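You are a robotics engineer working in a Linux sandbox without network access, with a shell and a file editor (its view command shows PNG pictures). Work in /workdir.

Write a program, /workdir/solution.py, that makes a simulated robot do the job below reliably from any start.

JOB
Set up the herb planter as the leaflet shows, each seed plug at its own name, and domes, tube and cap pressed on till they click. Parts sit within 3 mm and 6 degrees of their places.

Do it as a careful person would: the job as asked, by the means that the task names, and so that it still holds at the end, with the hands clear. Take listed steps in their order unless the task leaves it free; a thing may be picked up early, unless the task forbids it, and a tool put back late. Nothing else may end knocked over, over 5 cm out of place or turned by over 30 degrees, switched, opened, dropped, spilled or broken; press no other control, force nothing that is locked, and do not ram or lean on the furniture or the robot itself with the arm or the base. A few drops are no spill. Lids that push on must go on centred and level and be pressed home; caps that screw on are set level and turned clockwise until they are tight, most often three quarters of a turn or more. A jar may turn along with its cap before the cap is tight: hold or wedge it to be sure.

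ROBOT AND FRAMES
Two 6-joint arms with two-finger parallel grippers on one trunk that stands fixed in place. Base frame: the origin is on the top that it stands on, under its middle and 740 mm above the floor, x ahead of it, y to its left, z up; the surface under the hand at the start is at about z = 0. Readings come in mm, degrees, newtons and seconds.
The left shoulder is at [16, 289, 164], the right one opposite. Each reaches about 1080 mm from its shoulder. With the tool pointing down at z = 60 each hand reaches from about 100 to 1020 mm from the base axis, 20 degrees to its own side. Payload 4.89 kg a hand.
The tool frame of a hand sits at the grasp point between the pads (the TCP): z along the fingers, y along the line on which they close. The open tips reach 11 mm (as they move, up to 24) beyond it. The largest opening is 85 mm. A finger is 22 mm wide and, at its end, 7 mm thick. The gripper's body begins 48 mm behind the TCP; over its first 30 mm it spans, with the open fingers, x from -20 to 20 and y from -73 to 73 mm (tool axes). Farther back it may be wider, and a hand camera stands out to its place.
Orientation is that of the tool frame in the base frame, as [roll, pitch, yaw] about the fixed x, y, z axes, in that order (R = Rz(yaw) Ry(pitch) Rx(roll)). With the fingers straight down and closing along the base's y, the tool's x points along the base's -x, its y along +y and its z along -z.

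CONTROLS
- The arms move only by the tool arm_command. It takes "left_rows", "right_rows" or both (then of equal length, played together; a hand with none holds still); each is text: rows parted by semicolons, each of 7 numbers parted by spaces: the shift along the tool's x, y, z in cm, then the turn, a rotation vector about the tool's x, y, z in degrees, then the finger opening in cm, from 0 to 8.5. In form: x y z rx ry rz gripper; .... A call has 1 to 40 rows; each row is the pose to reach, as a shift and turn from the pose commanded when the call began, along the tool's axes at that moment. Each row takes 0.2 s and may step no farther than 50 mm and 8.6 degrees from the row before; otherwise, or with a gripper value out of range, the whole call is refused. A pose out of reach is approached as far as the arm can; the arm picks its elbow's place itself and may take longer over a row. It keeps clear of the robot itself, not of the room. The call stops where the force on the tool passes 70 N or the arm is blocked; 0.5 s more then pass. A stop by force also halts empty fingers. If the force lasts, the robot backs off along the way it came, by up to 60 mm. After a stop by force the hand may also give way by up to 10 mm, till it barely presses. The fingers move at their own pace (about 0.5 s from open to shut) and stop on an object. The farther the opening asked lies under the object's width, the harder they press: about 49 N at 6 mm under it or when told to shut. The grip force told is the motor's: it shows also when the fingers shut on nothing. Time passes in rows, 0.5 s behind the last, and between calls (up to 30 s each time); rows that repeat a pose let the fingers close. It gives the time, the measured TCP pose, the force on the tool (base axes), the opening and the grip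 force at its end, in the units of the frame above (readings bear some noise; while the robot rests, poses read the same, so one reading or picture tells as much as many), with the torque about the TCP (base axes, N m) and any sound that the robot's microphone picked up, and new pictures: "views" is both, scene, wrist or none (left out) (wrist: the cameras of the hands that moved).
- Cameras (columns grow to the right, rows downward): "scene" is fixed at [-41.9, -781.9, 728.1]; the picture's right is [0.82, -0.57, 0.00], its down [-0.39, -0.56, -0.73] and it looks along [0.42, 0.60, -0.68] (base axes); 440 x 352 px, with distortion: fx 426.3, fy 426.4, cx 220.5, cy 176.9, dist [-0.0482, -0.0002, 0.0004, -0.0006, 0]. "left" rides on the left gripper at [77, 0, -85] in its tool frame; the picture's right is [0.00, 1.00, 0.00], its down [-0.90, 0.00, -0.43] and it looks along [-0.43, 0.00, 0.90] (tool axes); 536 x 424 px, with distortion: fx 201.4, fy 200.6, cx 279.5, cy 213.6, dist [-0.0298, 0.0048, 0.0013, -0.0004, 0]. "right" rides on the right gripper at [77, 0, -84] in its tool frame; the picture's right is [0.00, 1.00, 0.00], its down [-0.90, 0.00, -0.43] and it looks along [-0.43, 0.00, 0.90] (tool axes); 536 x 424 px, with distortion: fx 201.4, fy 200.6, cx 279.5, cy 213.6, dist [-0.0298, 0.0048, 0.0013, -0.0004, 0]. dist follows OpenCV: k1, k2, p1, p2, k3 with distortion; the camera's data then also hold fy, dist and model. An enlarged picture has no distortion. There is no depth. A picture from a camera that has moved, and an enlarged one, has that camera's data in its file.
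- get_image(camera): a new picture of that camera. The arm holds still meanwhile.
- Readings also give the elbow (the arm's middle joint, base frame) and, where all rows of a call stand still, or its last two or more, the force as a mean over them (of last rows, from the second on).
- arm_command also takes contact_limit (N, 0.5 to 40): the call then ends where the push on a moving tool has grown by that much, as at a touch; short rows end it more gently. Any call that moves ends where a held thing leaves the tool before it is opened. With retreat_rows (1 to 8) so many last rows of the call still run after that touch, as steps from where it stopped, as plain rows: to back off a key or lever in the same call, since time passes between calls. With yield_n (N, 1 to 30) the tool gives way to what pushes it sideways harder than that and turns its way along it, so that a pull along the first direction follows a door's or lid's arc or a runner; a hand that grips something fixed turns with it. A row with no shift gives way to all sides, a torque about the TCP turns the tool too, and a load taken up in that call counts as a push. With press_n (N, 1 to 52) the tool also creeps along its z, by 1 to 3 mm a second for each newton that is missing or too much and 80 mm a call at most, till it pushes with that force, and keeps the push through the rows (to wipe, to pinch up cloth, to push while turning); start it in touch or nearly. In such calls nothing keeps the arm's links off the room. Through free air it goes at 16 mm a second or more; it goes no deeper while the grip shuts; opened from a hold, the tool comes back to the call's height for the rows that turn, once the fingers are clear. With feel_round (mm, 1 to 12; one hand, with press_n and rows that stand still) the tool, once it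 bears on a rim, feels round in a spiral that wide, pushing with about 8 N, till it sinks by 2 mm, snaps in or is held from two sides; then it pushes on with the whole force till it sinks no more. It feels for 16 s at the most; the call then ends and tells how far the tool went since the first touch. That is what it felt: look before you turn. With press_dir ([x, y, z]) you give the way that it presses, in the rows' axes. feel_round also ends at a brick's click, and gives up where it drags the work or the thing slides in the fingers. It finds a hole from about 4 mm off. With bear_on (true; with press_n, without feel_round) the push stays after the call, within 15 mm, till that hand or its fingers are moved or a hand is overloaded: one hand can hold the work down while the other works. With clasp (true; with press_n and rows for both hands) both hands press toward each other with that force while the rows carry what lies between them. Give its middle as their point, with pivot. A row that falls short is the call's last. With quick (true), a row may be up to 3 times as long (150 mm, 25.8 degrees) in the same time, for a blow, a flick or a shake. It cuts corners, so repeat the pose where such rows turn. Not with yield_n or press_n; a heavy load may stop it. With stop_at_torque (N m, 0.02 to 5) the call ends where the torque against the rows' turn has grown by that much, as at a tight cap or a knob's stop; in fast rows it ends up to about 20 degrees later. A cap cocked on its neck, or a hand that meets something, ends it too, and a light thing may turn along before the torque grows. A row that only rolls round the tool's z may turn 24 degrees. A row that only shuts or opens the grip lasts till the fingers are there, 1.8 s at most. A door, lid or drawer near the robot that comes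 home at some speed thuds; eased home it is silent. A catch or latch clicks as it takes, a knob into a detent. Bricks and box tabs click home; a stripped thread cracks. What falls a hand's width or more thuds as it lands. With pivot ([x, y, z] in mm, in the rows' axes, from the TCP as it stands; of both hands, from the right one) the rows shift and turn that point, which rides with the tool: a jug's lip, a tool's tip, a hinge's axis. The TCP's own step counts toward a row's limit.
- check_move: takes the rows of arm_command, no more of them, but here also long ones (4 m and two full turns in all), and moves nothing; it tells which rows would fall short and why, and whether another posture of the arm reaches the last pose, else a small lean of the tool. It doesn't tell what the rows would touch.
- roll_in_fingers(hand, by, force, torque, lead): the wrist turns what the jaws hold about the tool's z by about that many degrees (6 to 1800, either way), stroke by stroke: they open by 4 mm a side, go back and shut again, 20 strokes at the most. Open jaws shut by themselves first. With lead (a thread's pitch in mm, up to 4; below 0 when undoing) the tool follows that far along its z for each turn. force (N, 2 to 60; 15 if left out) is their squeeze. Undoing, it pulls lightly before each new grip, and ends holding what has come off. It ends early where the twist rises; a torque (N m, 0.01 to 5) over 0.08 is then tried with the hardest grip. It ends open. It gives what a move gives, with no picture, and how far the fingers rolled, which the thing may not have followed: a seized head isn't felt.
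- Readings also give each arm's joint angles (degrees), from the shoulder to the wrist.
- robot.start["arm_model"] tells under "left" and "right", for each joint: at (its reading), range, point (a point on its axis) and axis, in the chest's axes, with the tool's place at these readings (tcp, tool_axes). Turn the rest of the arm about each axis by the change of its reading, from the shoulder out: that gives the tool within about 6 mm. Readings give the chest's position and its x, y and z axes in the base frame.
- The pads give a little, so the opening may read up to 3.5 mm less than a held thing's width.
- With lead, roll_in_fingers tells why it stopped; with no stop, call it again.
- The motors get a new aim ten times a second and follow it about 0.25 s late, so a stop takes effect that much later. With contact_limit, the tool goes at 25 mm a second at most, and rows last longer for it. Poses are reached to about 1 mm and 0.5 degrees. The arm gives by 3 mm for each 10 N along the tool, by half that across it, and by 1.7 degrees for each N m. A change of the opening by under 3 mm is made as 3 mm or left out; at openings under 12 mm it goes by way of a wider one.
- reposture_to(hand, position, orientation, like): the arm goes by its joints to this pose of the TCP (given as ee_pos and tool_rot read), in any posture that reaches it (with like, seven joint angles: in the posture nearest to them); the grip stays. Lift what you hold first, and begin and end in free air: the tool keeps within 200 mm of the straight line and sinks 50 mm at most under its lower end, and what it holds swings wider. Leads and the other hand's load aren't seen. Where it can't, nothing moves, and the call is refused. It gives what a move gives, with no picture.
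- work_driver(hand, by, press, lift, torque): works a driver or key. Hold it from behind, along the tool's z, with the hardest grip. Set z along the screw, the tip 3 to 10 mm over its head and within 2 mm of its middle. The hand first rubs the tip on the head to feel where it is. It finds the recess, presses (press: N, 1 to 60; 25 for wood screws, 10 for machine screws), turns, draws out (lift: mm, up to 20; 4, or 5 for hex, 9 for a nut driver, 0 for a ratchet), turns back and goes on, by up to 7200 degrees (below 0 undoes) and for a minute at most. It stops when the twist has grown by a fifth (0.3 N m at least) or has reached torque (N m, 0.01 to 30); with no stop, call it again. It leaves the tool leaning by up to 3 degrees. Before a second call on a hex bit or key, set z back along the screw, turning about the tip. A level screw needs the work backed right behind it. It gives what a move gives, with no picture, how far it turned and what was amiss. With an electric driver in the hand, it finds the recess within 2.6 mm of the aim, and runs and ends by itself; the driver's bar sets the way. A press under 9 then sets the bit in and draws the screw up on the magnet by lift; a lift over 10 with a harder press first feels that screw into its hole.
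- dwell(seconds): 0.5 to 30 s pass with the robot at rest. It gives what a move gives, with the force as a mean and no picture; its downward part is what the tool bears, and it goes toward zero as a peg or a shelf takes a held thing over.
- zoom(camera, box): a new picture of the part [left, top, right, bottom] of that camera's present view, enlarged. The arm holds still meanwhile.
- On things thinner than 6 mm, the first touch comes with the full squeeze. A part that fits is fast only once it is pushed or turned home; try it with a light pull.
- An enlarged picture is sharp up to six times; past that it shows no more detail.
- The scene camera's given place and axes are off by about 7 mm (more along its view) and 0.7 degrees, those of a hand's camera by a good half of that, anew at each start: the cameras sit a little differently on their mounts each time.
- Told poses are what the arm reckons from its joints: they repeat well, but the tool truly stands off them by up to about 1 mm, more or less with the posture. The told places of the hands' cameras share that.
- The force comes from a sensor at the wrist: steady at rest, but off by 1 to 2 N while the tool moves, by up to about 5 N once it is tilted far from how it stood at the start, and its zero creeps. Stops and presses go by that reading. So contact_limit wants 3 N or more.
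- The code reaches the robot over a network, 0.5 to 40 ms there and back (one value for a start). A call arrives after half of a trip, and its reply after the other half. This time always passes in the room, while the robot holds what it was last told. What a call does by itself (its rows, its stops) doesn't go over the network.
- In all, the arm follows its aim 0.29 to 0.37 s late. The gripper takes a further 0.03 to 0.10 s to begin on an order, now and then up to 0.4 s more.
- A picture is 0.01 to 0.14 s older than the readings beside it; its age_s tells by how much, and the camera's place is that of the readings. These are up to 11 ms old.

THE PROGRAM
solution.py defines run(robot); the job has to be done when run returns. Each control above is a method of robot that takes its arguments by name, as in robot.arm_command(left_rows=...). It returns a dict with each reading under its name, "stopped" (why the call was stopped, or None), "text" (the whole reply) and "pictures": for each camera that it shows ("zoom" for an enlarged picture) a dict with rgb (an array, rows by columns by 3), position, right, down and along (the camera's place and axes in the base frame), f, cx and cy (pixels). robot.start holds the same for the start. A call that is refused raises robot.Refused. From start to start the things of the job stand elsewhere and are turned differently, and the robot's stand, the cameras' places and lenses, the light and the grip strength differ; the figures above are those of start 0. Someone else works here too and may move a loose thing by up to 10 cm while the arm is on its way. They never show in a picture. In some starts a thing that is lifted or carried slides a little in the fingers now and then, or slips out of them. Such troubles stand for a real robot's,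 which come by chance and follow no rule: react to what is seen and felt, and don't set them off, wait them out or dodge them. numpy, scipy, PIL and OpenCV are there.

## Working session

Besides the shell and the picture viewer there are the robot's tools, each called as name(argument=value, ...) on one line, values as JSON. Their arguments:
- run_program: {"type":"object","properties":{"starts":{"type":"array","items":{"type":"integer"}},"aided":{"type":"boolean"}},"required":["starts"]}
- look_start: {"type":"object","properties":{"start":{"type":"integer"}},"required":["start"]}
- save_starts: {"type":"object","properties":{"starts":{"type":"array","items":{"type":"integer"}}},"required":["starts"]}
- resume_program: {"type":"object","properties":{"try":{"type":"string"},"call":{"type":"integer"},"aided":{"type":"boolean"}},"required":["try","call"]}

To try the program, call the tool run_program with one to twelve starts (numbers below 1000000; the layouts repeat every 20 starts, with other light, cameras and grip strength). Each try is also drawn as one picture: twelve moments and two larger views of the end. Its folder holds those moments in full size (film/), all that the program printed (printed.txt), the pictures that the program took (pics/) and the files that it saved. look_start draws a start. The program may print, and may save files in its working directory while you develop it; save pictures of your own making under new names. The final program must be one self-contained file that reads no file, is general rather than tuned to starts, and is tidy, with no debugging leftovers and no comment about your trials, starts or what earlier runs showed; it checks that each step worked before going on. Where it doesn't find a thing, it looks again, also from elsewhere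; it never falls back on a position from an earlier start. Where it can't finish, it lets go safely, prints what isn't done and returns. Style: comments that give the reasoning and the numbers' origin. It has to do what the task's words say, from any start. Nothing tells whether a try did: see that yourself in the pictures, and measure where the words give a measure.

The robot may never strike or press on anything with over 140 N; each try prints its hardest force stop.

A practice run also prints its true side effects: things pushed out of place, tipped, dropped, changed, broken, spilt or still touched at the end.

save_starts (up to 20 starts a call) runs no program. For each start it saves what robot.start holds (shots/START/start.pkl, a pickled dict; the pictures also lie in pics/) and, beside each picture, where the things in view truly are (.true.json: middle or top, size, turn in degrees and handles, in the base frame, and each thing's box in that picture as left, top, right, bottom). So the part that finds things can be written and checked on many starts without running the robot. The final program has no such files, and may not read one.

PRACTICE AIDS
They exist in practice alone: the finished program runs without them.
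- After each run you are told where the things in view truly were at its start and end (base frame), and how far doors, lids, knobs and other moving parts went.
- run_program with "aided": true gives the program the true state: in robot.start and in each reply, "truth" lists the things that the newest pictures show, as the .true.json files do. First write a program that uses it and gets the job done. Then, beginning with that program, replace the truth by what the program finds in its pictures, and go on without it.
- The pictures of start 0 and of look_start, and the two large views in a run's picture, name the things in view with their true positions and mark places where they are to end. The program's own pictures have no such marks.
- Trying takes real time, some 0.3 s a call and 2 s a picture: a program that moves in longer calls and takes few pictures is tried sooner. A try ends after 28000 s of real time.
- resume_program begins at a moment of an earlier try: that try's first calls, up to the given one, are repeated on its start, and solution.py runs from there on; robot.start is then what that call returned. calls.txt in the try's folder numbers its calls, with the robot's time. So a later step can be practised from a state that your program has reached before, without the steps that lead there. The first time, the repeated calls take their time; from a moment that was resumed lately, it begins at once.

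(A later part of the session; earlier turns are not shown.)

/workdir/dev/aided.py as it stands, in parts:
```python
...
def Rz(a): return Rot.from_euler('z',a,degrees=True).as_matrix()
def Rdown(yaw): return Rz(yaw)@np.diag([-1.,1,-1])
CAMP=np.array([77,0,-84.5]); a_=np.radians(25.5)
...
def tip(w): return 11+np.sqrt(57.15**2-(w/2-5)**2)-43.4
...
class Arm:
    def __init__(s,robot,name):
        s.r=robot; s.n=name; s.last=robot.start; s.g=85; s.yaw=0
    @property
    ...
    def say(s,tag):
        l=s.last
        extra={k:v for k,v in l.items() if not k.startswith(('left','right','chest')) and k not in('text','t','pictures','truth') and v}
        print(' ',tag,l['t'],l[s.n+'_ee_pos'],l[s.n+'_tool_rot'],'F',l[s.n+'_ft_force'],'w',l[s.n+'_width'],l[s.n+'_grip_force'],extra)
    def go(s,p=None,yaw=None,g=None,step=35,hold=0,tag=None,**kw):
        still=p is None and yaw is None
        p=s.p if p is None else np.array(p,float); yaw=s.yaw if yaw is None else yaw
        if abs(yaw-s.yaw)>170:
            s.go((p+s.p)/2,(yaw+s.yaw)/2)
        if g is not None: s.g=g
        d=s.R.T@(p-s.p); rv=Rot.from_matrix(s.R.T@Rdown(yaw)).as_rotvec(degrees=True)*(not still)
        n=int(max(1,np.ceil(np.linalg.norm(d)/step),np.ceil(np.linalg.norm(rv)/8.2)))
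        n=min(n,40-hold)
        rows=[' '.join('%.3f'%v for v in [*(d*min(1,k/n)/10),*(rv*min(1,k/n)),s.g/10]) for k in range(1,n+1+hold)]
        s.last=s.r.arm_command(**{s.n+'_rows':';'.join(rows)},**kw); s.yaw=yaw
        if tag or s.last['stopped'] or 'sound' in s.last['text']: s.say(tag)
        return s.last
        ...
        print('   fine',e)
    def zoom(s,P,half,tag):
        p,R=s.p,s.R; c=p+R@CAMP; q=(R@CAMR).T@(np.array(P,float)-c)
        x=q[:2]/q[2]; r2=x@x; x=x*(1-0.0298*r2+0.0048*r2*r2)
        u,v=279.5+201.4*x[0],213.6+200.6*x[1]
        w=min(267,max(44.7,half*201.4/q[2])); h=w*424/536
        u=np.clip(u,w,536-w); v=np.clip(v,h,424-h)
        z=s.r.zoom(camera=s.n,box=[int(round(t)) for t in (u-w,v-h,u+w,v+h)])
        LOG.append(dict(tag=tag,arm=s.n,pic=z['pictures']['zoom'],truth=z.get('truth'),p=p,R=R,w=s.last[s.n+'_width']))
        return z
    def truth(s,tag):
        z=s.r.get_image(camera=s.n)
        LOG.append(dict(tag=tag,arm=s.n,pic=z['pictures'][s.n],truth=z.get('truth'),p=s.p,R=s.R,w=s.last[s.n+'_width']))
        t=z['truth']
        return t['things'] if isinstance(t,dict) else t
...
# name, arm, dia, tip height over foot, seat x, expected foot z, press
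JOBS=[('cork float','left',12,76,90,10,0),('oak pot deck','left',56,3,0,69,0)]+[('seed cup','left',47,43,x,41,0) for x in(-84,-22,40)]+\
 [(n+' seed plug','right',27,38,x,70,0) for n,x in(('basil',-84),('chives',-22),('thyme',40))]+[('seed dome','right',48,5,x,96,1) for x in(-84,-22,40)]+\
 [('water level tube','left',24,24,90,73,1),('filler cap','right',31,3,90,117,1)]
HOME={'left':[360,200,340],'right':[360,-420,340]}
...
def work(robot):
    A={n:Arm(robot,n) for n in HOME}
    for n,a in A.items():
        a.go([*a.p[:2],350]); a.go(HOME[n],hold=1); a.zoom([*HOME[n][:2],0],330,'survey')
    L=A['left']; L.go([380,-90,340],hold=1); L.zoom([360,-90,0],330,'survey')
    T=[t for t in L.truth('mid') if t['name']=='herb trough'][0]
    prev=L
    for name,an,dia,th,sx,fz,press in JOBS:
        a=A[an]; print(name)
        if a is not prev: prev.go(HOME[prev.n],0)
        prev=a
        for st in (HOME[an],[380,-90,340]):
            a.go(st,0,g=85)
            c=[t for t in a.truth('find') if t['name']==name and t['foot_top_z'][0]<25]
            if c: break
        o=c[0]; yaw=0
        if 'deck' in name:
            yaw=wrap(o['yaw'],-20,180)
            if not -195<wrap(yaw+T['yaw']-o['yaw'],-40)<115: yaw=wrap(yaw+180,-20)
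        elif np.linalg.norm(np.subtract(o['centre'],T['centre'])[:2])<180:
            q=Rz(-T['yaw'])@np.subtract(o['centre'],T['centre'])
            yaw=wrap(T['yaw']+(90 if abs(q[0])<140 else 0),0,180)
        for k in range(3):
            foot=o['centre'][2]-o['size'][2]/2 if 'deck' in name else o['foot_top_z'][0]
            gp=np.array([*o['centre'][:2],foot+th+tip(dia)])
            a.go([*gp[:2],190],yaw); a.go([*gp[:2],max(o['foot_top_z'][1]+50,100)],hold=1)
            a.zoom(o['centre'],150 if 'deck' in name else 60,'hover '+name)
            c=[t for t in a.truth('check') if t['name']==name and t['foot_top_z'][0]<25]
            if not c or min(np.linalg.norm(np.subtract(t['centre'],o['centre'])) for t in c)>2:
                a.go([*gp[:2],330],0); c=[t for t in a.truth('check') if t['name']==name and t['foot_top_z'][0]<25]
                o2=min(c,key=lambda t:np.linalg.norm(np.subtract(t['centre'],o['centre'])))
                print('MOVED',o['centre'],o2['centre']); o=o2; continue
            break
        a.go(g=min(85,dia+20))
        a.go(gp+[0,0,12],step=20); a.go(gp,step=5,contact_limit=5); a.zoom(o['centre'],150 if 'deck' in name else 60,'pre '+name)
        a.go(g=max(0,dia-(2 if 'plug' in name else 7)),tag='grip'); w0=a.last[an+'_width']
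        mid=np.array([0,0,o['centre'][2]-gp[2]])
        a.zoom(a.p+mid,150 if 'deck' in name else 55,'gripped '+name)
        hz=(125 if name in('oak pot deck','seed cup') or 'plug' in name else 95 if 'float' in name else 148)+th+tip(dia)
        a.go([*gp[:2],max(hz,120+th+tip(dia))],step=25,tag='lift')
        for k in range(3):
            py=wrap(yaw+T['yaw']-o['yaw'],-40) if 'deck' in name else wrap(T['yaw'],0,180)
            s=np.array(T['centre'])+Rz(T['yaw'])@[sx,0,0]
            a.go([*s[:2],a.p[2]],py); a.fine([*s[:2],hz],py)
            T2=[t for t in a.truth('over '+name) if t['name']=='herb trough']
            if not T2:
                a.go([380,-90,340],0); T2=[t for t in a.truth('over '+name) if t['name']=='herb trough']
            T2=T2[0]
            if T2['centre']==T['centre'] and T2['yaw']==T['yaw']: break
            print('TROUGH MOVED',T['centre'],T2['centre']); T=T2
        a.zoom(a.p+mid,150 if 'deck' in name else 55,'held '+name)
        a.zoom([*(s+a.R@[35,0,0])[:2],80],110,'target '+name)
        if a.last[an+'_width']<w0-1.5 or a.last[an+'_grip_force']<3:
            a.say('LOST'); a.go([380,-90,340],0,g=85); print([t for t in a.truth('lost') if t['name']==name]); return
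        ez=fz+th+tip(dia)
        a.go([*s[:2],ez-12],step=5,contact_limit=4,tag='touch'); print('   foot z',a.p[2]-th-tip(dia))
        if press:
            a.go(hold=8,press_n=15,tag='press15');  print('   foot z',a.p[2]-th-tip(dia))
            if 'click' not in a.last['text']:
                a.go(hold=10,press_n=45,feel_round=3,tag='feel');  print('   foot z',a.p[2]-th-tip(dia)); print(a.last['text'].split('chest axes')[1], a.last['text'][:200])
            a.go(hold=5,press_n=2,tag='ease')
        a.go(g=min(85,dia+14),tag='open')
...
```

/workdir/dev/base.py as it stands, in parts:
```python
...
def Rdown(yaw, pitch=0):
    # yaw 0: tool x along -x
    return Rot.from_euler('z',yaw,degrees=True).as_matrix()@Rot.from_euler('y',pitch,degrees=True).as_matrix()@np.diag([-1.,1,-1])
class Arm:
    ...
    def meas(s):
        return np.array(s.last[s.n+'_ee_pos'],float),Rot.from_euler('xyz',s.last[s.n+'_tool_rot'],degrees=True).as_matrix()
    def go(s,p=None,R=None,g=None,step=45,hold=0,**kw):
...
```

View /workdir/runs/005_start7/film.png

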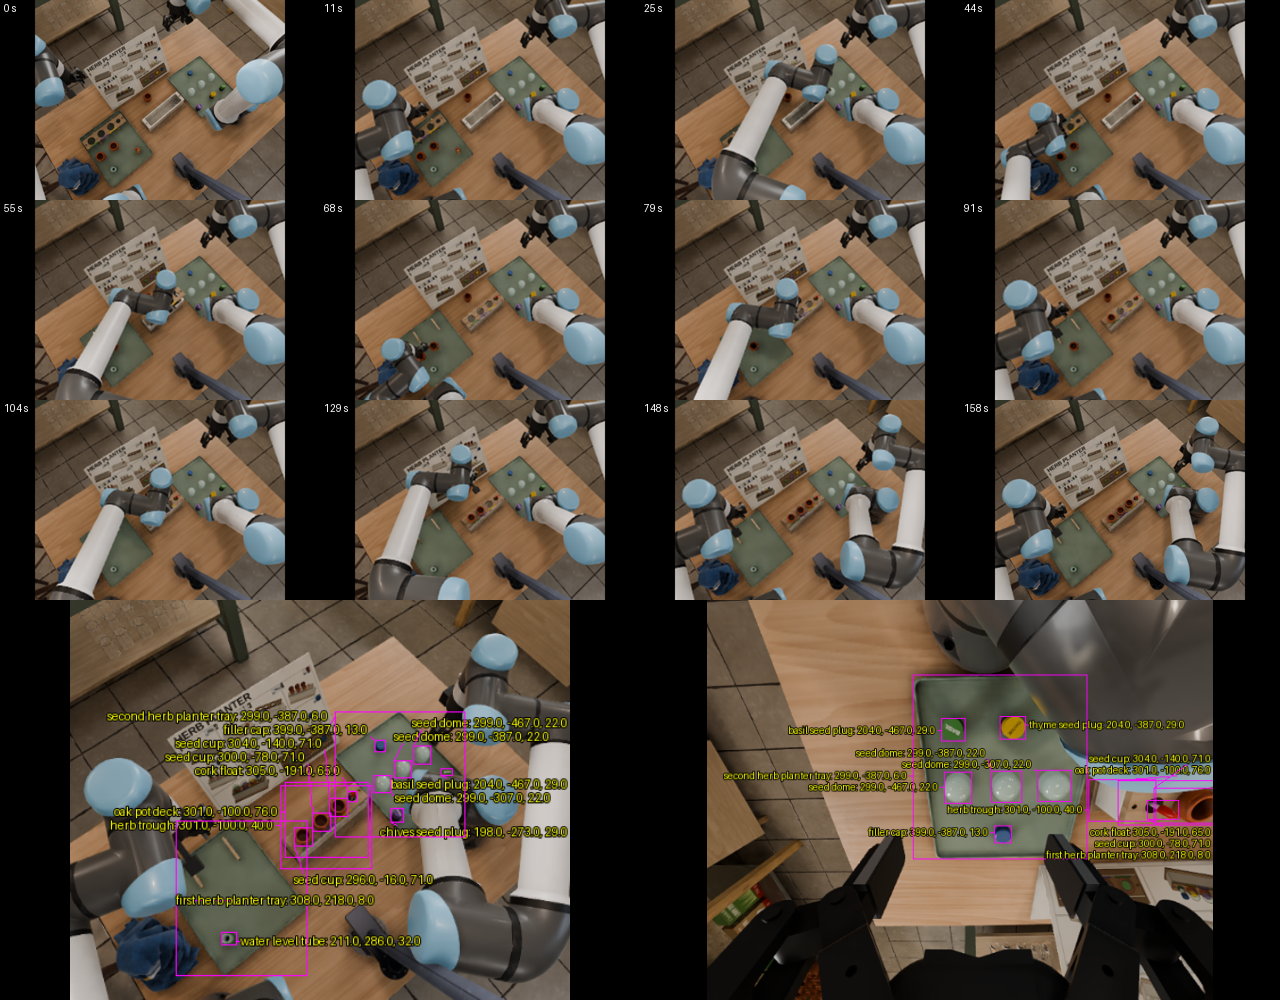

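```bash
cd /workdir; cat > dev/ex3.py <<'E'
def rows_for(A,poses):
    return ';'.join(' '.join('%.3f'%v for v in [*(A.R.T@(np.array(p)-A.p)/10),*Rot.from_matrix(A.R.T@R).as_rotvec(degrees=True),5]) for p,R in poses)
def run(robot):
    L=Arm(robot,'left'); A=Arm(robot,'right')
    L.go([420,330,340]); A.go([450,-420,250],Rdown(0),hold=2)
    def err(tag):
        p,R=A.meas(); print(tag,np.round(p-A.p,1),np.round(Rot.from_matrix(R@A.R.T).as_rotvec(degrees=True),2))
    err('arrive')
    for k in range(3): A.go(); err('zero')
    for k in range(2): A.last=robot.dwell(seconds=1); err('dwell')
    for k in range(6): A.go(A.p+[0.2,0,0]); err('x.2')
    for k in range(6): A.go(A.p+[0,0,-3]); err('z-3')
    for k in range(4): A.go(A.p+[0,0,-20],step=5,contact_limit=5); err('z-20')
    A.last=robot.dwell(seconds=1); err('dwell')
    for k in range(4): A.go(A.p+[0,100*(-1)**k,0]); err('y100'); A.last=robot.dwell(seconds=1); err('dwell')
    A.go([450,-420,200])
    r=robot.check_move(right_rows=rows_for(A,[([204,-420,200],Rdown(0)),([204,-420,66],Rdown(0))])); print(r)
    r=robot.check_move(right_rows=rows_for(A,[([404,-420,200],Rdown(0)),([404,-420,66],Rdown(0))])); print(r); ok=r['text']
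    for lean in (0,15,30,45):
        for yaw in (0,45,90,135,-45,-90,-135,-179):
            res=[]
            for rad in (280,250,220,190,165,140,115):
                R=Rdown(yaw,lean if abs(yaw)<=90 else -lean)
                r=robot.check_move(right_rows=rows_for(A,[([450,-420,200],R),([60+rad,-420,150],R),([60+rad,-420,60],R)]))
                if r['text']!=ok: break
                res.append(rad)
            print(lean,yaw,res[-1:],r['text'][:110].replace('\n',' '))
E
cat dev/base.py dev/ex3.py > solution.py
```

```text
(no output)
```

run_program(starts=[7], aided=true)

```text
start 7: the program ran to its end; ended at 41 s after 191 calls; force stops 0; side effects: none; picture: runs/006_start7/film.png
truly, at the start (base frame, mm): herb trough middle [301.0, -100.0, 40.0], turned -87.0 degrees; cork float middle [215.0, 136.0, 53.0], turned -89.0 degrees; oak pot deck middle [408.0, 220.0, 22.0], turned -89.0 degrees; seed cup middle [301.0, 303.0, 35.0], turned -89.0 degrees; basil seed plug middle [204.0, -467.0, 29.0], turned -120.0 degrees; seed cup middle [303.0, 221.0, 35.0], turned -89.0 degrees; chives seed plug middle [198.0, -273.0, 29.0], turned 168.0 degrees; seed cup middle [418.0, -78.0, 31.0], turned -165.0 degrees; thyme seed plug middle [204.0, -387.0, 29.0], turned -40.0 degrees; seed dome middle [299.0, -307.0, 22.0], turned -90.0 degrees; seed dome middle [299.0, -387.0, 22.0], turned -90.0 degrees; seed dome middle [299.0, -467.0, 22.0], turned -90.0 degrees; water level tube middle [211.0, 286.0, 32.0], turned -89.0 degrees; filler cap middle [399.0, -387.0, 13.0], turned -90.0 degrees; herb planter leaflet middle [585.0, -90.0, 133.0], turned -90.0 degrees; second herb planter tray middle [299.0, -387.0, 6.0], turned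 -90.0 degrees
truly, at the end (base frame, mm): herb trough middle [301.0, -100.0, 40.0], turned -87.0 degrees; cork float middle [215.0, 136.0, 53.0], turned -89.0 degrees; oak pot deck middle [408.0, 220.0, 22.0], turned -89.0 degrees; seed cup middle [301.0, 303.0, 35.0], turned -89.0 degrees; basil seed plug middle [204.0, -467.0, 29.0], turned -120.0 degrees; seed cup middle [303.0, 221.0, 35.0], turned -89.0 degrees; chives seed plug middle [198.0, -273.0, 29.0], turned 168.0 degrees; seed cup middle [418.0, -78.0, 31.0], turned -165.0 degrees; thyme seed plug middle [204.0, -387.0, 29.0], turned -40.0 degrees; seed dome middle [299.0, -307.0, 22.0], turned -90.0 degrees; seed dome middle [299.0, -387.0, 22.0], turned -90.0 degrees; seed dome middle [299.0, -467.0, 22.0], turned -90.0 degrees; water level tube middle [211.0, 286.0, 32.0], turned -89.0 degrees; filler cap middle [399.0, -387.0, 13.0], turned -90.0 degrees; second herb planter tray middle [299.0, -387.0, 6.0], turned -90.0 degrees; blue t-shirt middle [299.0, 456.0, 39.0], its own corners (two of the hem, then the upper outer ends) [[303.0, 378.0, 7.0], [272.0, 461.0, 2.0], [398.0, 475.0, 1.0], [227.0, 399.0, 3.0]], the middle of its top edge [374.0, 516.0, 7.0], 15% lying open
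short by 22.0 mm and 
15 -45 [220] right hand would fall short: row 3 (row 3: the arm would meet the robot's body; short by 46.0 mm and 0.0 degre
15 -90 [220] right hand would fall short: row 2, 3 (row 2: the arm would meet the robot's body; short by 27.0 mm and 0.0 de
15 -135 [190] right hand would fall short: row 3 (row 3: the arm would meet the robot's body; short by 86.0 mm and 0.0 degre
15 -179 [165] right hand would fall short: row 2, 3 (row 2: the arm would meet the robot's body; short by 23.0 mm and 0.0 de
30 0 [140] right hand would fall short: row 2, 3 (row 2: the arm would meet the robot's body; short by 26.0 mm and 0.0 de
30 45 [140] right hand would fall short: row 2, 3 (row 2: the arm would meet the robot's body; short by 15.0 mm and 0.0 de
30 90 [220] right hand would fall short: row 3 (row 3: the arm would meet the robot's body; short by 30.0 mm and 0.0 degre
30 135 [220] right hand would fall short: row 2, 3 (row 2: joint 6 at its end (1 is at the shoulder); short by 32.0 mm and 
30 -45 [190] right hand would fall short: row 3 (row 3: the arm would meet the robot's body; short by 30.0 mm and 0.0 degre
30 -90 [250] right hand would fall short: row 2, 3 (row 2: the arm would meet the robot's body; short by 14.0 mm and 0.0 de
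30 -135 [140] right hand would fall short: row 2, 3 (row 2: the arm would meet the robot's body; short by 15.0 mm and 0.0 de
30 -179 [140] right hand would fall short: row 2, 3 (row 2: the arm would meet the robot's body; short by 26.0 mm and 0.0 de
45 0 [140] right hand would fall short: row 2, 3 (row 2: the arm would meet the robot's body; short by 10.0 mm and 0.0 de
45 45 [140] right hand would fall short: row 2, 3 (row 2: the arm would meet the robot's body; short by 13.0 mm and 0.0 de
45 90 [220] right hand would fall short: row 3 (row 3: the arm would meet the robot's body; short by 10.0 mm and 0.0 degre
45 135 [250] right hand would fall short: row 2, 3 (row 2: joint 6 at its end (1 is at the shoulder); short by 13.0 mm and 
45 -45 [165] right hand would fall short: row 2, 3 (row 2: the arm would meet the robot's body; short by 19.0 mm and 0.0 de
45 -90 [250] right hand would fall short: row 2, 3 (row 2: the arm would meet the robot's body; short by 24.0 mm and 0.0 de
45 -135 [140] right hand would fall short: row 2, 3 (row 2: the arm would meet the robot's body; short by 13.0 mm and 0.0 de
45 -179 [140] right hand would fall short: row 2, 3 (row 2: the arm would meet the robot's body; short by 9.0 mm and 0.0 deg
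```

```bash
cd /workdir; head -50 runs/006_start7/printed.txt | cut -c1-700
```

```text
arrive [-0.3 -0.4  0.2] [-0.1 -0.1  0.1]
zero [-0.3 -0.5  0.1] [-0.1 -0.1  0.1]
zero [-0.3 -0.5  0.1] [-0.1 -0.1  0.1]
zero [-0.3 -0.4  0.1] [-0.1 -0.1  0.1]
dwell [-0.3 -0.5  0.1] [-0.1 -0.1  0.1]
dwell [-0.3 -0.4  0.1] [-0.1 -0.1  0.1]
x.2 [-0.5 -0.5  0.1] [-0.1 -0.1  0.1]
x.2 [-0.7 -0.4  0.1] [-0.1 -0.1  0.1]
x.2 [-0.9 -0.5  0.2] [-0.1 -0.1  0.1]
x.2 [-0.5  0.5  0.1] [-0.1 -0.1  0.1]
x.2 [-0.6  0.4  0. ] [-0.1 -0.1  0.1]
x.2 [ 0.2 -0.2  0.1] [-0.1 -0.1  0.1]
z-3 [ 0.1 -0.3  0.1] [-0.1 -0.1  0.1]
z-3 [-0.1 -0.2  0.3] [-0.1 -0.1  0.1]
z-3 [ 0.1 -0.4  0.3] [-0.1 -0.1  0.1]
z-3 [-0.2 -0.1  0.2] [-0.1 -0.1  0.1]
z-3 [-0.2 -0.2  0. ] [-0.1 -0.1  0.1]
z-3 [-0.2 -0.1 -0.1] [-0.1 -0.1  0.1]
z-20 [-0.2 -0.1  0.3] [-0.1 -0.1  0.1]
z-20 [ 0.   0.  -0.1] [-0.1 -0.1  0.1]
z-20 [ 0.  -0.3  0.1] [-0.1 -0.1  0.1]
z-20 [-0.3  0.3  0.4] [-0.1 -0.1  0.1]
dwell [-0.3  0.3  0.5] [-0.1 -0.1  0.1]
y100 [-0.5 -0.2  0.4] [-0.3 -0.1  0.1]
dwell [-0.6 -0.3  0.4] [-0.1 -0.1  0.1]
y100 [-0.3 -0.1 -0.1] [ 0.1 -0.1  0.1]
dwell [-0.2  0.1 -0.1] [-0.1 -0.1  0.1]
y100 [-0.4 -0.3  0.4] [-0.3 -0.1  0.1]
dwell [-0.5 -0.3  0.3] [-0.1 -0.1  0.1]
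y100 [-0.7  0.   0. ] [ 0.  -0.1  0.1]
dwell [-0.5  0.2  0. ] [-0.1 -0.1  0.1]
{'stopped': None, 'text': "right hand would fall short: row 1, 2 (row 1: the arm would meet the robot's body; short by 60.0 mm and 0.0 degrees; no clear posture reaches the last pose from here; it does with the tool turned by [-21.0, 21.0, 0.0] degrees about the base axes)", 'right hand would fall short': "row 1, 2 (row 1: the arm would meet the robot's body; short by 60.0 mm and 0.0 degrees; no clear posture reaches the last pose from here; it does with the tool turned by [-21.0, 21.0, 0.0] degrees about the base axes)", 'truth': [{'name': 'herb trough', 'centre': [301.0, -100.0, 40.0], 'size': [262.0, 100.0, 79.0], 'yaw': -87.0, 'tilt': 0, 'foot_top_z': [0.0, 79.0]}, {'name': 'cork float',
{'stopped': None, 'text': 'every row is in reach', 'every row is in reach': '', 'truth': [{'name': 'herb trough', 'centre': [301.0, -100.0, 40.0], 'size': [262.0, 100.0, 79.0], 'yaw': -87.0, 'tilt': 0, 'foot_top_z': [0.0, 79.0]}, {'name': 'cork float', 'centre': [215.0, 136.0, 53.0], 'size': [30.0, 30.0, 98.0], 'yaw': -89.0, 'tilt': 0, 'foot_top_z': [4.0, 102.0]}, {'name': 'oak pot deck', 'centre': [408.0, 220.0, 22.0], 'size': [252.0, 56.0, 12.0], 'yaw': -89.0, 'tilt': 0, 'foot_top_z': [16.0, 28.0]}, {'name': 'seed cup', 'centre': [301.0, 303.0, 35.0], 'size': [47.0, 47.0, 61.0], 'yaw': -89.0, 'tilt': 0, 'foot_top_z': [4.0, 65.0]}, {'name': 'basil seed plug', 'centre': [204.0, -467.0, 29.0]
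0 0 [220] right hand would fall short: row 2, 3 (row 2: the arm would meet the robot's body; short by 14.0 mm and 0.0 de
0 45 [220] right hand would fall short: row 2, 3 (row 2: the arm would meet the robot's body; short by 18.0 mm and 0.0 de
0 90 [220] right hand would fall short: row 2, 3 (row 2: the arm would meet the robot's body; short by 14.0 mm and 0.0 de
0 135 [220] right hand would fall short: row 2, 3 (row 2: joint 6 at its end (1 is at the shoulder); short by 12.0 mm and 
0 -45 [250] right hand would fall short: row 3 (row 3: the arm would meet the robot's body; short by 39.0 mm and 0.0 degre
0 -90 [220] right hand would fall short: row 2, 3 (row 2: the arm would meet the robot's body; short by 14.0 mm and 0.0 de
0 -135 [220] right hand would fall short: row 2, 3 (row 2: the arm would meet the robot's body; short by 18.0 mm and 0.0 de
0 -179 [220] right hand would fall short: row 2, 3 (row 2: the arm would meet the robot's body; short by 14.0 mm and 0.0 de
15 0 [165] right hand would fall short: row 2, 3 (row 2: the arm would meet the robot's body; short by 23.0 mm and 0.0 de
15 45 [190] right hand would fall short: row 3 (row 3: the arm would meet the robot's body; short by 86.0 mm and 0.0 degre
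15 90 [250] right hand would fall short: row 3 (row 3: the arm would meet the robot's body; short by 7.0 mm and 0.0 degree
15 135 [220] right hand would fall short: row 2, 3 (row 2: joint 6 at its end (1 is at the shoulder); short by 22.0 mm and 
15 -45 [220] right hand would fall short: row 3 (row 3: the arm would meet the robot's body; short by 46.0 mm and 0.0 degre
15 -90 [220] right hand would fall short: row 2, 3 (row 2: the arm would meet the robot's body; short by 27.0 mm and 0.0 de
15 -135 [190] right hand would fall short: row 3 (row 3: the arm would meet the robot's body; short by 86.0 mm and 0.0 degre
15 -179 [165] right hand would fall short: row 2, 3 (row 2: the arm would meet the robot's body; short by 23.0 mm and 0.0 de
30 0 [140] right hand would fall short: row 2, 3 (row 2: the arm would meet the robot's body; short by 26.0 mm and 0.0 de
```

```bash
cd /workdir; python3 - <<'E'
s=open('dev/aided.py').read()
s=s.replace("def Rdown(yaw): return Rz(yaw)@np.diag([-1.,1,-1])","def Rdown(yaw,lean=0): return Rz(yaw)@Rot.from_euler('y',lean,degrees=True).as_matrix()@np.diag([-1.,1,-1])")
s=s.replace("s.g=85; s.yaw=0","s.g=85; s.yaw=0; s.lean=0; s.cp=s.p; s.cR=s.R")
a=s.index("    def go(s"); b=s.index("    def zoom(s")
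s=s[:a]+'''    def go(s,p=None,yaw=None,g=None,step=35,hold=0,tag=None,lean=None,**kw):
        p=s.cp if p is None else np.array(p,float); yaw=s.yaw if yaw is None else yaw
        if lean is not None: s.lean=lean
        if abs(yaw-s.yaw)>160:
            s.go((p+s.p)/2,(yaw+s.yaw)/2)
        if g is not None: s.g=g
        R=Rdown(yaw,s.lean)
        d=s.cR.T@(p-s.cp); rv=Rot.from_matrix(s.cR.T@R).as_rotvec(degrees=True)
        n=int(max(1,np.ceil(np.linalg.norm(d)/step),np.ceil(np.linalg.norm(rv)/8.2)))
        n=min(n,40-hold)
        rows=[' '.join('%.3f'%v for v in [*(d*min(1,k/n)/10),*(rv*min(1,k/n)),s.g/10]) for k in range(1,n+1+hold)]
        if 'press_n' in kw and s.lean: kw['press_dir']=list(s.cR.T@[0,0,-1.])
        s.last=s.r.arm_command(**{s.n+'_rows':';'.join(rows)},**kw); s.yaw=yaw; s.cR=R
        if s.last['stopped'] or 'press_n' in kw: s.cp=np.array([*p[:2],s.p[2]])
        else: s.cp=p+0.2*(s.p-p)
        if np.linalg.norm(s.cp-s.p)>2: print('OFF',s.cp-s.p); s.cp=s.p
        if tag or s.last['stopped'] or any(w in s.last['text'] for w in('sound','heard','click','thud')): s.say(tag)
        return s.last
    def fine(s,p,yaw=None): s.go(p,yaw,hold=2)
'''+s[b:]
s=s.replace("extra={k:v for k,v in l.items() if not k.startswith(('left','right','chest'))","extra={k:(v[:60] if 'as much as' in str(v) else v) for k,v in l.items() if not k.startswith(('left_','right_','left joints','right joints','chest','stopped in'))")
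s=s.replace("a.go(st,0,g=85)","a.go(st,0,g=85,lean=0)").replace("prev.go(HOME[prev.n],0)","prev.go(HOME[prev.n],0,lean=0)")
s=s.replace("""            gp=np.array([*o['centre'][:2],foot+th+tip(dia)])
            a.go([*gp[:2],190],yaw);""","""            rel=np.subtract(o['centre'][:2],[60,420 if an=='left' else -420]); lean=0
            if np.linalg.norm(rel)<260: yaw=np.degrees(np.arctan2(rel[1],rel[0]))+(20 if an=='right' else -20)
            if np.linalg.norm(rel)<222: lean=30
            off=-Rdown(yaw,lean)[:,2]*tip(dia)
            gp=np.array([*o['centre'][:2],foot+th])+off
            a.go([*gp[:2],190],yaw,lean=lean);""")
s=s.replace("a.go([*gp[:2],330],0); c=","a.go([max(330,gp[0]),gp[1],330],0,lean=0); c=")
s=s.replace("""            s=np.array(T['centre'])+Rz(T['yaw'])@[sx,0,0]
""","""            s=np.array(T['centre'])+Rz(T['yaw'])@[sx,0,0]-Rdown(py,lean)[:,2]*tip(dia)
            if k==0 and np.linalg.norm(rel)<290: a.go([340,gp[1],a.cp[2]])
""")
s=s.replace("a.go([380,-90,340],0);","a.go([380,-90,340],0,lean=0);").replace("a.go([*s[:2],a.p[2]],py)","a.go([*s[:2],a.p[2]],py,lean=lean)").replace("a.go([380,-90,340],0,g=85)","a.go([380,-90,340],0,g=85,lean=0)")
s=s.replace("12,76,90,10,0","12,76,90,16,0").replace("27,38,x,70,0","27,38,x,60,0")
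open('dev/aided.py','w').write(s)
E
cp dev/aided.py solution.py
```

```text
(no output)
```

run_program(starts=[7], aided=true)

```text
start 7: the program ran to its end; ended at 446 s after 341 calls; force stops 0; side effects: none; picture: runs/007_start7/film.png
truly, at the start (base frame, mm): herb trough middle [301.0, -100.0, 40.0], turned -87.0 degrees; cork float middle [215.0, 136.0, 53.0], turned -89.0 degrees; oak pot deck middle [408.0, 220.0, 22.0], turned -89.0 degrees; seed cup middle [301.0, 303.0, 35.0], turned -89.0 degrees; basil seed plug middle [204.0, -467.0, 29.0], turned -120.0 degrees; seed cup middle [303.0, 221.0, 35.0], turned -89.0 degrees; chives seed plug middle [198.0, -273.0, 29.0], turned 168.0 degrees; seed cup middle [418.0, -78.0, 31.0], turned -165.0 degrees; thyme seed plug middle [204.0, -387.0, 29.0], turned -40.0 degrees; seed dome middle [299.0, -307.0, 22.0], turned -90.0 degrees; seed dome middle [299.0, -387.0, 22.0], turned -90.0 degrees; seed dome middle [299.0, -467.0, 22.0], turned -90.0 degrees; water level tube middle [211.0, 286.0, 32.0], turned -89.0 degrees; filler cap middle [399.0, -387.0, 13.0], turned -90.0 degrees; herb planter leaflet middle [585.0, -90.0, 133.0], turned -90.0 degrees; second herb planter tray middle [299.0, -387.0, 6.0], turned -90.0 degrees
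truly, at the end (base frame, mm): herb trough middle [301.0, -100.0, 40.0], turned -87.0 degrees; cork float middle [306.0, -187.0, 66.0], turned -174.0 degrees; oak pot deck middle [301.0, -100.0, 76.0], turned -87.0 degrees; seed cup middle [297.0, -15.0, 71.0], turned -157.0 degrees; seed cup middle [299.0, -77.0, 71.0], turned -163.0 degrees; seed cup middle [304.0, -140.0, 71.0], turned 115.0 degrees; seed dome middle [297.0, -16.0, 116.0], turned -176.0 degrees; seed dome middle [299.0, -77.0, 116.0], turned 157.0 degrees; seed dome middle [304.0, -140.0, 116.0], turned 169.0 degrees; water level tube middle [306.0, -182.0, 105.0], turned -111.0 degrees; filler cap middle [308.0, -195.0, 127.0], turned 180.0 degrees; first herb planter tray middle [308.0, 218.0, 8.0], turned -89.0 degrees; second herb planter tray middle [299.0, -387.0, 6.0], turned -90.0 degrees; blue t-shirt middle [299.0, 456.0, 39.0], its own corners (two of the hem, then the upper outer ends) [[303.0, 378.0, 7.0], [272.0, 461.0, 2.0], [398.0, 475.0, 1.0], [227.0, 399.0, 3.0]], the middle of its top edge [374.0, 516.0, 7.0], 15% lying open; herb planter leaflet middle [585.0, -90.0, 133.0], turned -90.0 degrees
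 hand out of reach, approached as far as the arm can': "row 2, 3, 4, 5, 6, 7, 8, 9, 10, 11 (row 2: the arm would meet the robot's body; short by 0.0 mm and 0.0 degrees)"}
   foot z 141.78031646773758
: [[1.0, 0.0, 0.0], [0.0, 1.0, 0.0], [0.0, 0.0, 1.0]] t: 392.9
left_ee_pos: [306.9, -201.8, 190.1]
left_tool_rot: [179.9, -30.0, 92.7]
left_ft_force: [0.1, -0.9, -0.2]
left_mean force: [0.04, -0.61, -0.11]
left_torque: [0.13, -0.01, 0.0]
left_width: 23.5
  ease 393.8 [306.9, -201.8, 190.1] [179.9, -30.0, 92.7] F [0.1, -0.5, -0.2] w 23.5 27.7 {'left hand out of reach, approached as far as the arm can': "row 1 (row 1: the arm would meet the robot's body; short by 0.0 mm and 0.0 degrees)"}
  open 394.9 [306.9, -201.8, 190.1] [179.9, -30.0, 92.7] F [0.0, -0.7, 0.3] w 38.4 0.1 {}
   -> [([312.0, -184.0, 106.0], [73.0, 139.0], 19)] [ 306.3 -202.    61.1]
filler cap
  grip 409.6 [400.0, -387.0, 31.1] [-179.8, 0.4, -179.0] F [0.0, 0.0, -0.5] w 30.9 28.7 {}
  lift 411.6 [398.0, -386.4, 174.5] [-179.9, 0.4, -179.0] F [-0.4, 0.3, -1.4] w 30.9 28.6 {}
OFF [3.20818885 1.2986735  0.64      ]
  touch 417.4 [306.8, -189.3, 160.9] [179.3, 0.2, 94.0] F [0.5, 0.2, 0.0] w 30.9 28.5 {'stopped': 'stopped in row 5 (right hand): the force on the tool changed'}
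   foot z 134.12284717075812
OFF [-2.48976394 -0.67665813  0.        ]
  press15 419.9 [308.2, -189.2, 158.4] [178.4, 0.0, 94.0] F [3.8, 0.2, 14.2] w 31.3 30.1 {}
   foot z 131.62284717075812
OFF [1.1 3.7 0. ]
  feel 438.4 [307.1, -192.9, 125.4] [-173.7, 0.0, 95.2] F [-0.1, -0.2, 2.7] w 30.0 28.7 {'stopped': 'stopped in row 11 (right hand): it sank and bears again, or is held from two sides; the commanded pose is now the measured one', 'the right tool went since the first touch': [-1.3, -3.6, -32.9]}
   foot z 98.62284717075812
: [[1.0, 0.0001, 0.0], [-0.0001, 1.0, 0.0], [0.0, 0.0, 1.0]]
stopped in row 11 (right hand): it sank and bears again, or is held from two sides; the commanded pose is now the measured one t: 438.4
left_ee_pos: [361.4, 199.3, 339.9]
left_tool_rot: [179.9, 0.2, 179.6]
left_ft_force: [0.1, -1.1, -1.2]
left_mean force: [-0.04, -0.79, -1.37]
left_torque: [0.16, -0.02, 0.0]
left_width: 38.4

  ease 440.3 [307.2, -192.9, 125.4] [-173.7, 0.0, 95.2] F [0.4, 0.1, 2.1] w 30.0 28.9 {}
  open 441.4 [307.1, -192.9, 124.4] [-173.7, 0.0, 95.2] F [-0.1, 0.7, -0.9] w 44.7 0.0 {}
OFF [-5.99181115 -0.9413265   0.8       ]
   -> [([308.0, -195.0, 127.0], [105.0, 148.0], 69)] [ 305.7 -189.9   63.8]
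OFF [-19.28  -2.24   3.44]
```

```bash
cd /workdir; sed -n '/basil/,$p' runs/007_start7/printed.txt | grep -v -e lift -e '^left' -e '^right'| cut -c1-420
```

```text
basil seed plug
  grip 150.6 [216.4, -467.2, 63.2] [-180.0, -29.9, -178.0] F [-1.1, 1.0, 0.9] w 26.9 17.7 {}
  touch 161.9 [296.8, -28.0, 127.0] [180.0, -30.2, 93.1] F [-1.0, -0.5, 0.6] w 26.9 17.8 {'stopped': 'stopped in row 15 (right hand): the force on the tool change'}
   foot z 64.88564341691574
  open 163.0 [296.8, -28.0, 126.9] [180.0, -30.2, 93.1] F [-1.4, -0.1, -0.7] w 40.7 0.1 {}
   -> [([298.0, -16.0, 87.0], [62.0, 112.0], 0)] [297.2 -28.2  60.9]
chives seed plug
  grip 176.7 [202.8, -261.6, 63.1] [-179.8, -29.9, -113.3] F [0.5, 0.7, 1.5] w 26.9 17.1 {}
  touch 189.2 [300.5, -89.9, 127.2] [-180.0, -29.6, 93.0] F [-0.8, -0.3, -0.1] w 26.9 16.7 {'stopped': 'stopped in row 15 (right hand): the force on the tool change'}
   foot z 65.08564341691573
  open 190.8 [300.3, -89.8, 127.1] [-180.0, -29.7, 93.0] F [-1.0, -0.3, -0.8] w 40.7 0.0 {}
   -> [([301.0, -78.0, 87.0], [62.0, 112.0], 0)] [300.5 -90.1  60.9]
thyme seed plug
  grip 204.0 [214.4, -380.6, 62.9] [-179.8, -30.1, -147.0] F [-0.7, 0.8, 0.6] w 26.9 17.4 {}
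  touch 215.8 [303.6, -152.1, 126.9] [179.8, -30.0, 93.0] F [-1.6, -0.8, 0.6] w 26.9 17.3 {'stopped': 'stopped in row 15 (right hand): the force on the tool change'}
   foot z 64.78564341691575
  open 216.9 [303.5, -152.1, 126.9] [179.8, -30.0, 93.0] F [-1.3, -0.6, -0.8] w 40.7 0.0 {}
   -> [([304.0, -141.0, 87.0], [62.0, 112.0], 0)] [ 303.7 -152.    60.9]
seed dome
  grip 230.4 [299.1, -307.3, 31.1] [-179.9, 0.1, 180.0] F [-0.1, 0.5, 0.0] w 44.7 14.1 {}
  touch 240.7 [296.9, -16.1, 124.3] [-179.9, 0.2, 93.1] F [-0.7, -0.5, 1.4] w 47.7 28.7 {'stopped': 'stopped in row 13 (right hand): the force on the tool change'}
   foot z 97.80081169442343
  press15 243.2 [297.0, -15.8, 124.0] [-179.9, 0.1, 93.1] F [-3.0, -2.5, 14.9] w 47.7 28.9 {}
   foot z 97.50081169442345
OFF [ 3.10377968 -0.31511908  0.        ]
  feel 260.1 [293.5, -15.8, 123.8] [179.4, 0.2, 93.7] F [1.8, -3.4, 7.9] w 47.7 28.9 {'the right tool went since the first touch': [-3.5, 0.0, -0.1]}
   foot z 97.30081169442343
: [[1.0, 0.0, 0.0001], [0.0, 1.0, 0.0], [-0.0001, 0.0, 1.0]] t: 260.1
l
  ease 262.0 [293.2, -15.7, 124.0] [179.2, 0.3, 93.1] F [1.7, -2.1, 2.9] w 47.7 28.2 {}
  open 263.5 [293.2, -15.7, 124.0] [179.2, 0.3, 93.1] F [-0.5, -0.3, -0.3] w 62.4 0.0 {}
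   -> [([294.0, -16.0, 116.0], [97.0, 134.0], 0)] [296.6 -16.1  61.5]
seed dome
OFF [-0.96        0.24       -6.40064936]
  grip 277.1 [300.2, -387.2, 38.9] [-179.9, 0.3, -152.0] F [-0.6, -0.6, -0.5] w 44.7 13.9 {}
OFF [ 2.03888717 -0.50412019  0.56      ]
  touch 288.0 [300.3, -78.3, 131.6] [179.5, 0.2, 93.3] F [-0.2, -0.5, 1.1] w 47.7 29.3 {'stopped': 'stopped in row 11 (right hand): the force on the tool change'}
   foot z 105.10081169442344
  press15 290.5 [300.4, -78.3, 131.2] [179.4, 0.0, 93.3] F [-1.2, -0.9, 15.4] w 47.7 29.2 {}
   foot z 104.70081169442344
OFF [ 2.24860896 -0.03015024  0.        ]
  feel 307.4 [297.6, -78.0, 131.2] [179.7, 0.1, 94.8] F [-1.7, -4.0, 7.8] w 47.7 30.1 {'the right tool went since the first touch': [-2.6, 0.2, -0.1]}
   foot z 104.70081169442344
: [[1.0, 0.0, 0.0001], [0.0, 1.0, 0.0], [-0.0001, 0.0, 1.0]] t: 307.4

  ease 309.2 [297.8, -78.0, 131.3] [179.7, 0.1, 94.0] F [-0.5, -1.7, 2.6] w 47.7 29.3 {}
  open 310.4 [297.8, -78.0, 131.3] [179.7, 0.1, 94.0] F [-0.2, -0.7, -0.7] w 62.4 0.0 {}
   -> [([299.0, -78.0, 116.0], [97.0, 134.0], 0)] [299.8 -78.   61.5]
seed dome
OFF [-2.96 -1.52 -0.56]
OFF [-2.16  0.96  0.16]
OFF [-0.64        0.32       -4.32064936]
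  grip 322.7 [299.8, -467.3, 36.0] [-179.7, 0.4, -170.3] F [-0.1, 0.0, 0.0] w 44.3 11.6 {}
OFF [ 5.0347506  -0.43614511  0.8       ]
  touch 333.0 [303.2, -140.4, 128.0] [179.7, 0.0, 94.1] F [-0.3, -0.2, -0.7] w 46.4 23.1 {'stopped': 'stopped in row 12 (right hand): the force on the tool change'}
   foot z 101.50081169442345
  press15 335.5 [304.3, -140.4, 126.2] [179.5, -0.2, 94.2] F [-2.5, -0.2, 16.1] w 46.0 21.9 {}
   foot z 99.70081169442344
  feel 352.4 [304.0, -140.8, 126.4] [179.6, -0.1, 93.6] F [-3.2, 2.4, 5.2] w 46.0 21.5 {'the right tool went since the first touch': [-0.3, -0.4, 0.2]}
   foot z 99.90081169442345
: [[1.0, 0.0, 0.0001], [0.0, 1.0, 0.0], [-0.0001, 0.0, 1.0]] t: 352.4

  ease 354.3 [303.7, -141.4, 126.4] [179.6, -0.1, 94.1] F [-0.2, 0.8, 2.2] w 46.0 21.3 {}
  open 355.4 [303.6, -141.1, 125.5] [179.6, -0.1, 94.1] F [-0.4, 0.3, -0.9] w 62.4 0.1 {}
   -> [([304.0, -141.0, 116.0], [97.0, 134.0], 0)] [ 303.1 -139.9   61.5]
water level tube
OFF [-2.72 -0.16 -0.08]
  grip 370.1 [217.3, 275.0, 50.3] [-179.9, -30.0, 118.1] F [-0.5, -0.7, 4.7] w 23.5 27.5 {}
OFF [2.35730641 0.2241318  1.04      ]
OFF [-4.42693593e-01 -1.58682028e-02 -6.91042532e+01]
  touch 379.3 [306.9, -202.0, 195.7] [179.9, -30.0, 92.7] F [0.5, -0.2, -0.1] w 23.5 27.8 {'left hand out of reach, approached as far as the arm can': 'row 1 (row 1: the arm would meet the other arm; short by 4.0 mm and 0.0 degrees)'}
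   foot z 147.38031646773757
  press15 380.2 [307.2, -201.9, 194.6] [179.9, -30.0, 92.7] F [0.4, -0.3, 0.2] w 23.5 28.0 {'left hand out of reach, approached as far as the arm can': "row 1 (row 1: the arm would meet the robot's body; short by 0.0 mm and 0.0 degrees)"}
   foot z 146.28031646773758
  feel 392.9 [306.9, -201.8, 190.1] [179.9, -30.0, 92.7] F [0.1, -0.9, -0.2] w 23.5 27.9 {'left hand out of reach, approached as far as the arm can': "row 2, 3, 4, 5, 6, 7, 8, 9, 10, 11 (row 2: the arm would meet the robot's body; short by 0.0 mm and 0.0 degrees)"}
   foot z 141.78031646773758
: [[1.0, 0.0, 0.0], [0.0, 1.0, 0.0], [0.0, 0.0, 1.0]] t: 392.9
  ease 393.8 [306.9, -201.8, 190.1] [179.9, -30.0, 92.7] F [0.1, -0.5, -0.2] w 23.5 27.7 {'left hand out of reach, approached as far as the arm can': "row 1 (row 1: the arm would meet the robot's body; short by 0.0 mm and 0.0 degrees)"}
  open 394.9 [306.9, -201.8, 190.1] [179.9, -30.0, 92.7] F [0.0, -0.7, 0.3] w 38.4 0.1 {}
   -> [([312.0, -184.0, 106.0], [73.0, 139.0], 19)] [ 306.3 -202.    61.1]
filler cap
  grip 409.6 [400.0, -387.0, 31.1] [-179.8, 0.4, -179.0] F [0.0, 0.0, -0.5] w 30.9 28.7 {}
OFF [3.20818885 1.2986735  0.64      ]
  touch 417.4 [306.8, -189.3, 160.9] [179.3, 0.2, 94.0] F [0.5, 0.2, 0.0] w 30.9 28.5 {'stopped': 'stopped in row 5 (right hand): the force on the tool changed'}
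   foot z 134.12284717075812
OFF [-2.48976394 -0.67665813  0.        ]
  press15 419.9 [308.2, -189.2, 158.4] [178.4, 0.0, 94.0] F [3.8, 0.2, 14.2] w 31.3 30.1 {}
   foot z 131.62284717075812
OFF [1.1 3.7 0. ]
  feel 438.4 [307.1, -192.9, 125.4] [-173.7, 0.0, 95.2] F [-0.1, -0.2, 2.7] w 30.0 28.7 {'stopped': 'stopped in row 11 (right hand): it sank and bears again, or is held from two sides; the commanded pose is now the measured one', 'the right tool went since the first touch': [-1.3, -3.6, -32.9]}
   foot z 98.62284717075812
: [[1.0, 0.0001, 0.0], [-0.0001, 1.0, 0.0], [0.0, 0.0, 1.0]]
stopped in row 11 (right hand): it sank and bears again, or is held from two sides; the commanded pose is now the measured one t: 438.4

  ease 440.3 [307.2, -192.9, 125.4] [-173.7, 0.0, 95.2] F [0.4, 0.1, 2.1] w 30.0 28.9 {}
  open 441.4 [307.1, -192.9, 124.4] [-173.7, 0.0, 95.2] F [-0.1, 0.7, -0.9] w 44.7 0.0 {}
OFF [-5.99181115 -0.9413265   0.8       ]
   -> [([308.0, -195.0, 127.0], [105.0, 148.0], 69)] [ 305.7 -189.9   63.8]
OFF [-19.28  -2.24   3.44]
```

```bash
cd /workdir; grep -n -e ' 240.7 ' runs/007_start7/calls.txt; python3 - <<'E'
s=open('dev/aided.py').read()
s=s[:s.index('def run(robot)')]+'''
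def run(robot):
    a=Arm(robot,'right'); a.yaw=93; a.g=41; a.cR=Rdown(93)
    for f in (15,25,35,48):
        a.go(hold=6,press_n=f,tag='press%d'%f)
    print(a.last['text'][-300:])
    a.go(hold=5,press_n=2,tag='ease')
    a.go(g=62,tag='open'); a.go(a.cp+[0,0,70]); print([t for t in a.truth('x') if 'dome' in t['name']])
    a.zoom([297,-16,100],50,'x')
    a.go([400,-420,300],0); a.go([330,-700,300],-30)
    L=Arm(robot,'left'); L.cR=Rdown(0); a=L
    yaw=-60; lean=30; th=30; dia=24
    gp=np.array([211,286,4+th])-Rdown(yaw,lean)[:,2]*tip(dia)
    a.go([*gp[:2],180],yaw,lean=lean,g=44,tag='hover'); a.go(gp,step=15,tag='pre'); a.go(g=15,tag='grip'); a.go([*gp[:2],190],tag='lift'); a.go([340,200,190])
    s=np.array([305.7,-189.9,74+th])-Rdown(-87,lean)[:,2]*tip(dia)
    a.go([*s[:2],190],-87,hold=2,tag='over'); a.zoom([305.7,-189.9,120],70,'x')
    a.go(s-[0,0,5],step=5,contact_limit=4,tag='touch'); print(a.p-s)
    for f in (8,15,25,35,48):
        a.go(hold=6,press_n=f,tag='press%d'%f); print(a.p-s)
    a.go(hold=5,press_n=2,tag='ease');  print(a.p-s)
    a.go(g=40,tag='open'); a.go(a.cp+[0,0,70]); print([t for t in a.truth('x') if 'tube' in t['name'] or 'float' in t['name']]); a.zoom([305.7,-189.9,100],50,'x')
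    a.go([400,300,300],0,lean=0)
    a=Arm(robot,'right'); a.last=L.last; a.cp=a.p; a.yaw=-30; a.cR=Rdown(-30)
    th=3; dia=31
    gp=np.array([399,-387,4+th+tip(dia)])
    a.go([*gp[:2],180],0,g=55); a.go(gp,step=15,tag='pre'); a.go(g=22,tag='grip'); a.go([*gp[:2],180],tag='lift')
    s=np.array([305.7,-189.9,118+th+tip(dia)])
    a.go([*s[:2],180],93,hold=2,tag='over'); a.zoom([305.7,-189.9,140],60,'x')
    a.go(s-[0,0,5],step=5,contact_limit=4,tag='touch'); print(a.p-s)
    for f in (8,15,25,35,48):
        a.go(hold=6,press_n=f,tag='press%d'%f); print(a.p-s)
    a.go(hold=5,press_n=2,tag='ease');  print(a.p-s)
    a.go(g=50,tag='open'); a.go(a.cp+[0,0,70]); print([t for t in a.truth('x') if 'cap' in t['name']]); a.zoom([305.7,-189.9,110],50,'x')
'''
open('solution.py','w').write(s)
E
```

```text
224:224 240.7 s arm_command
```

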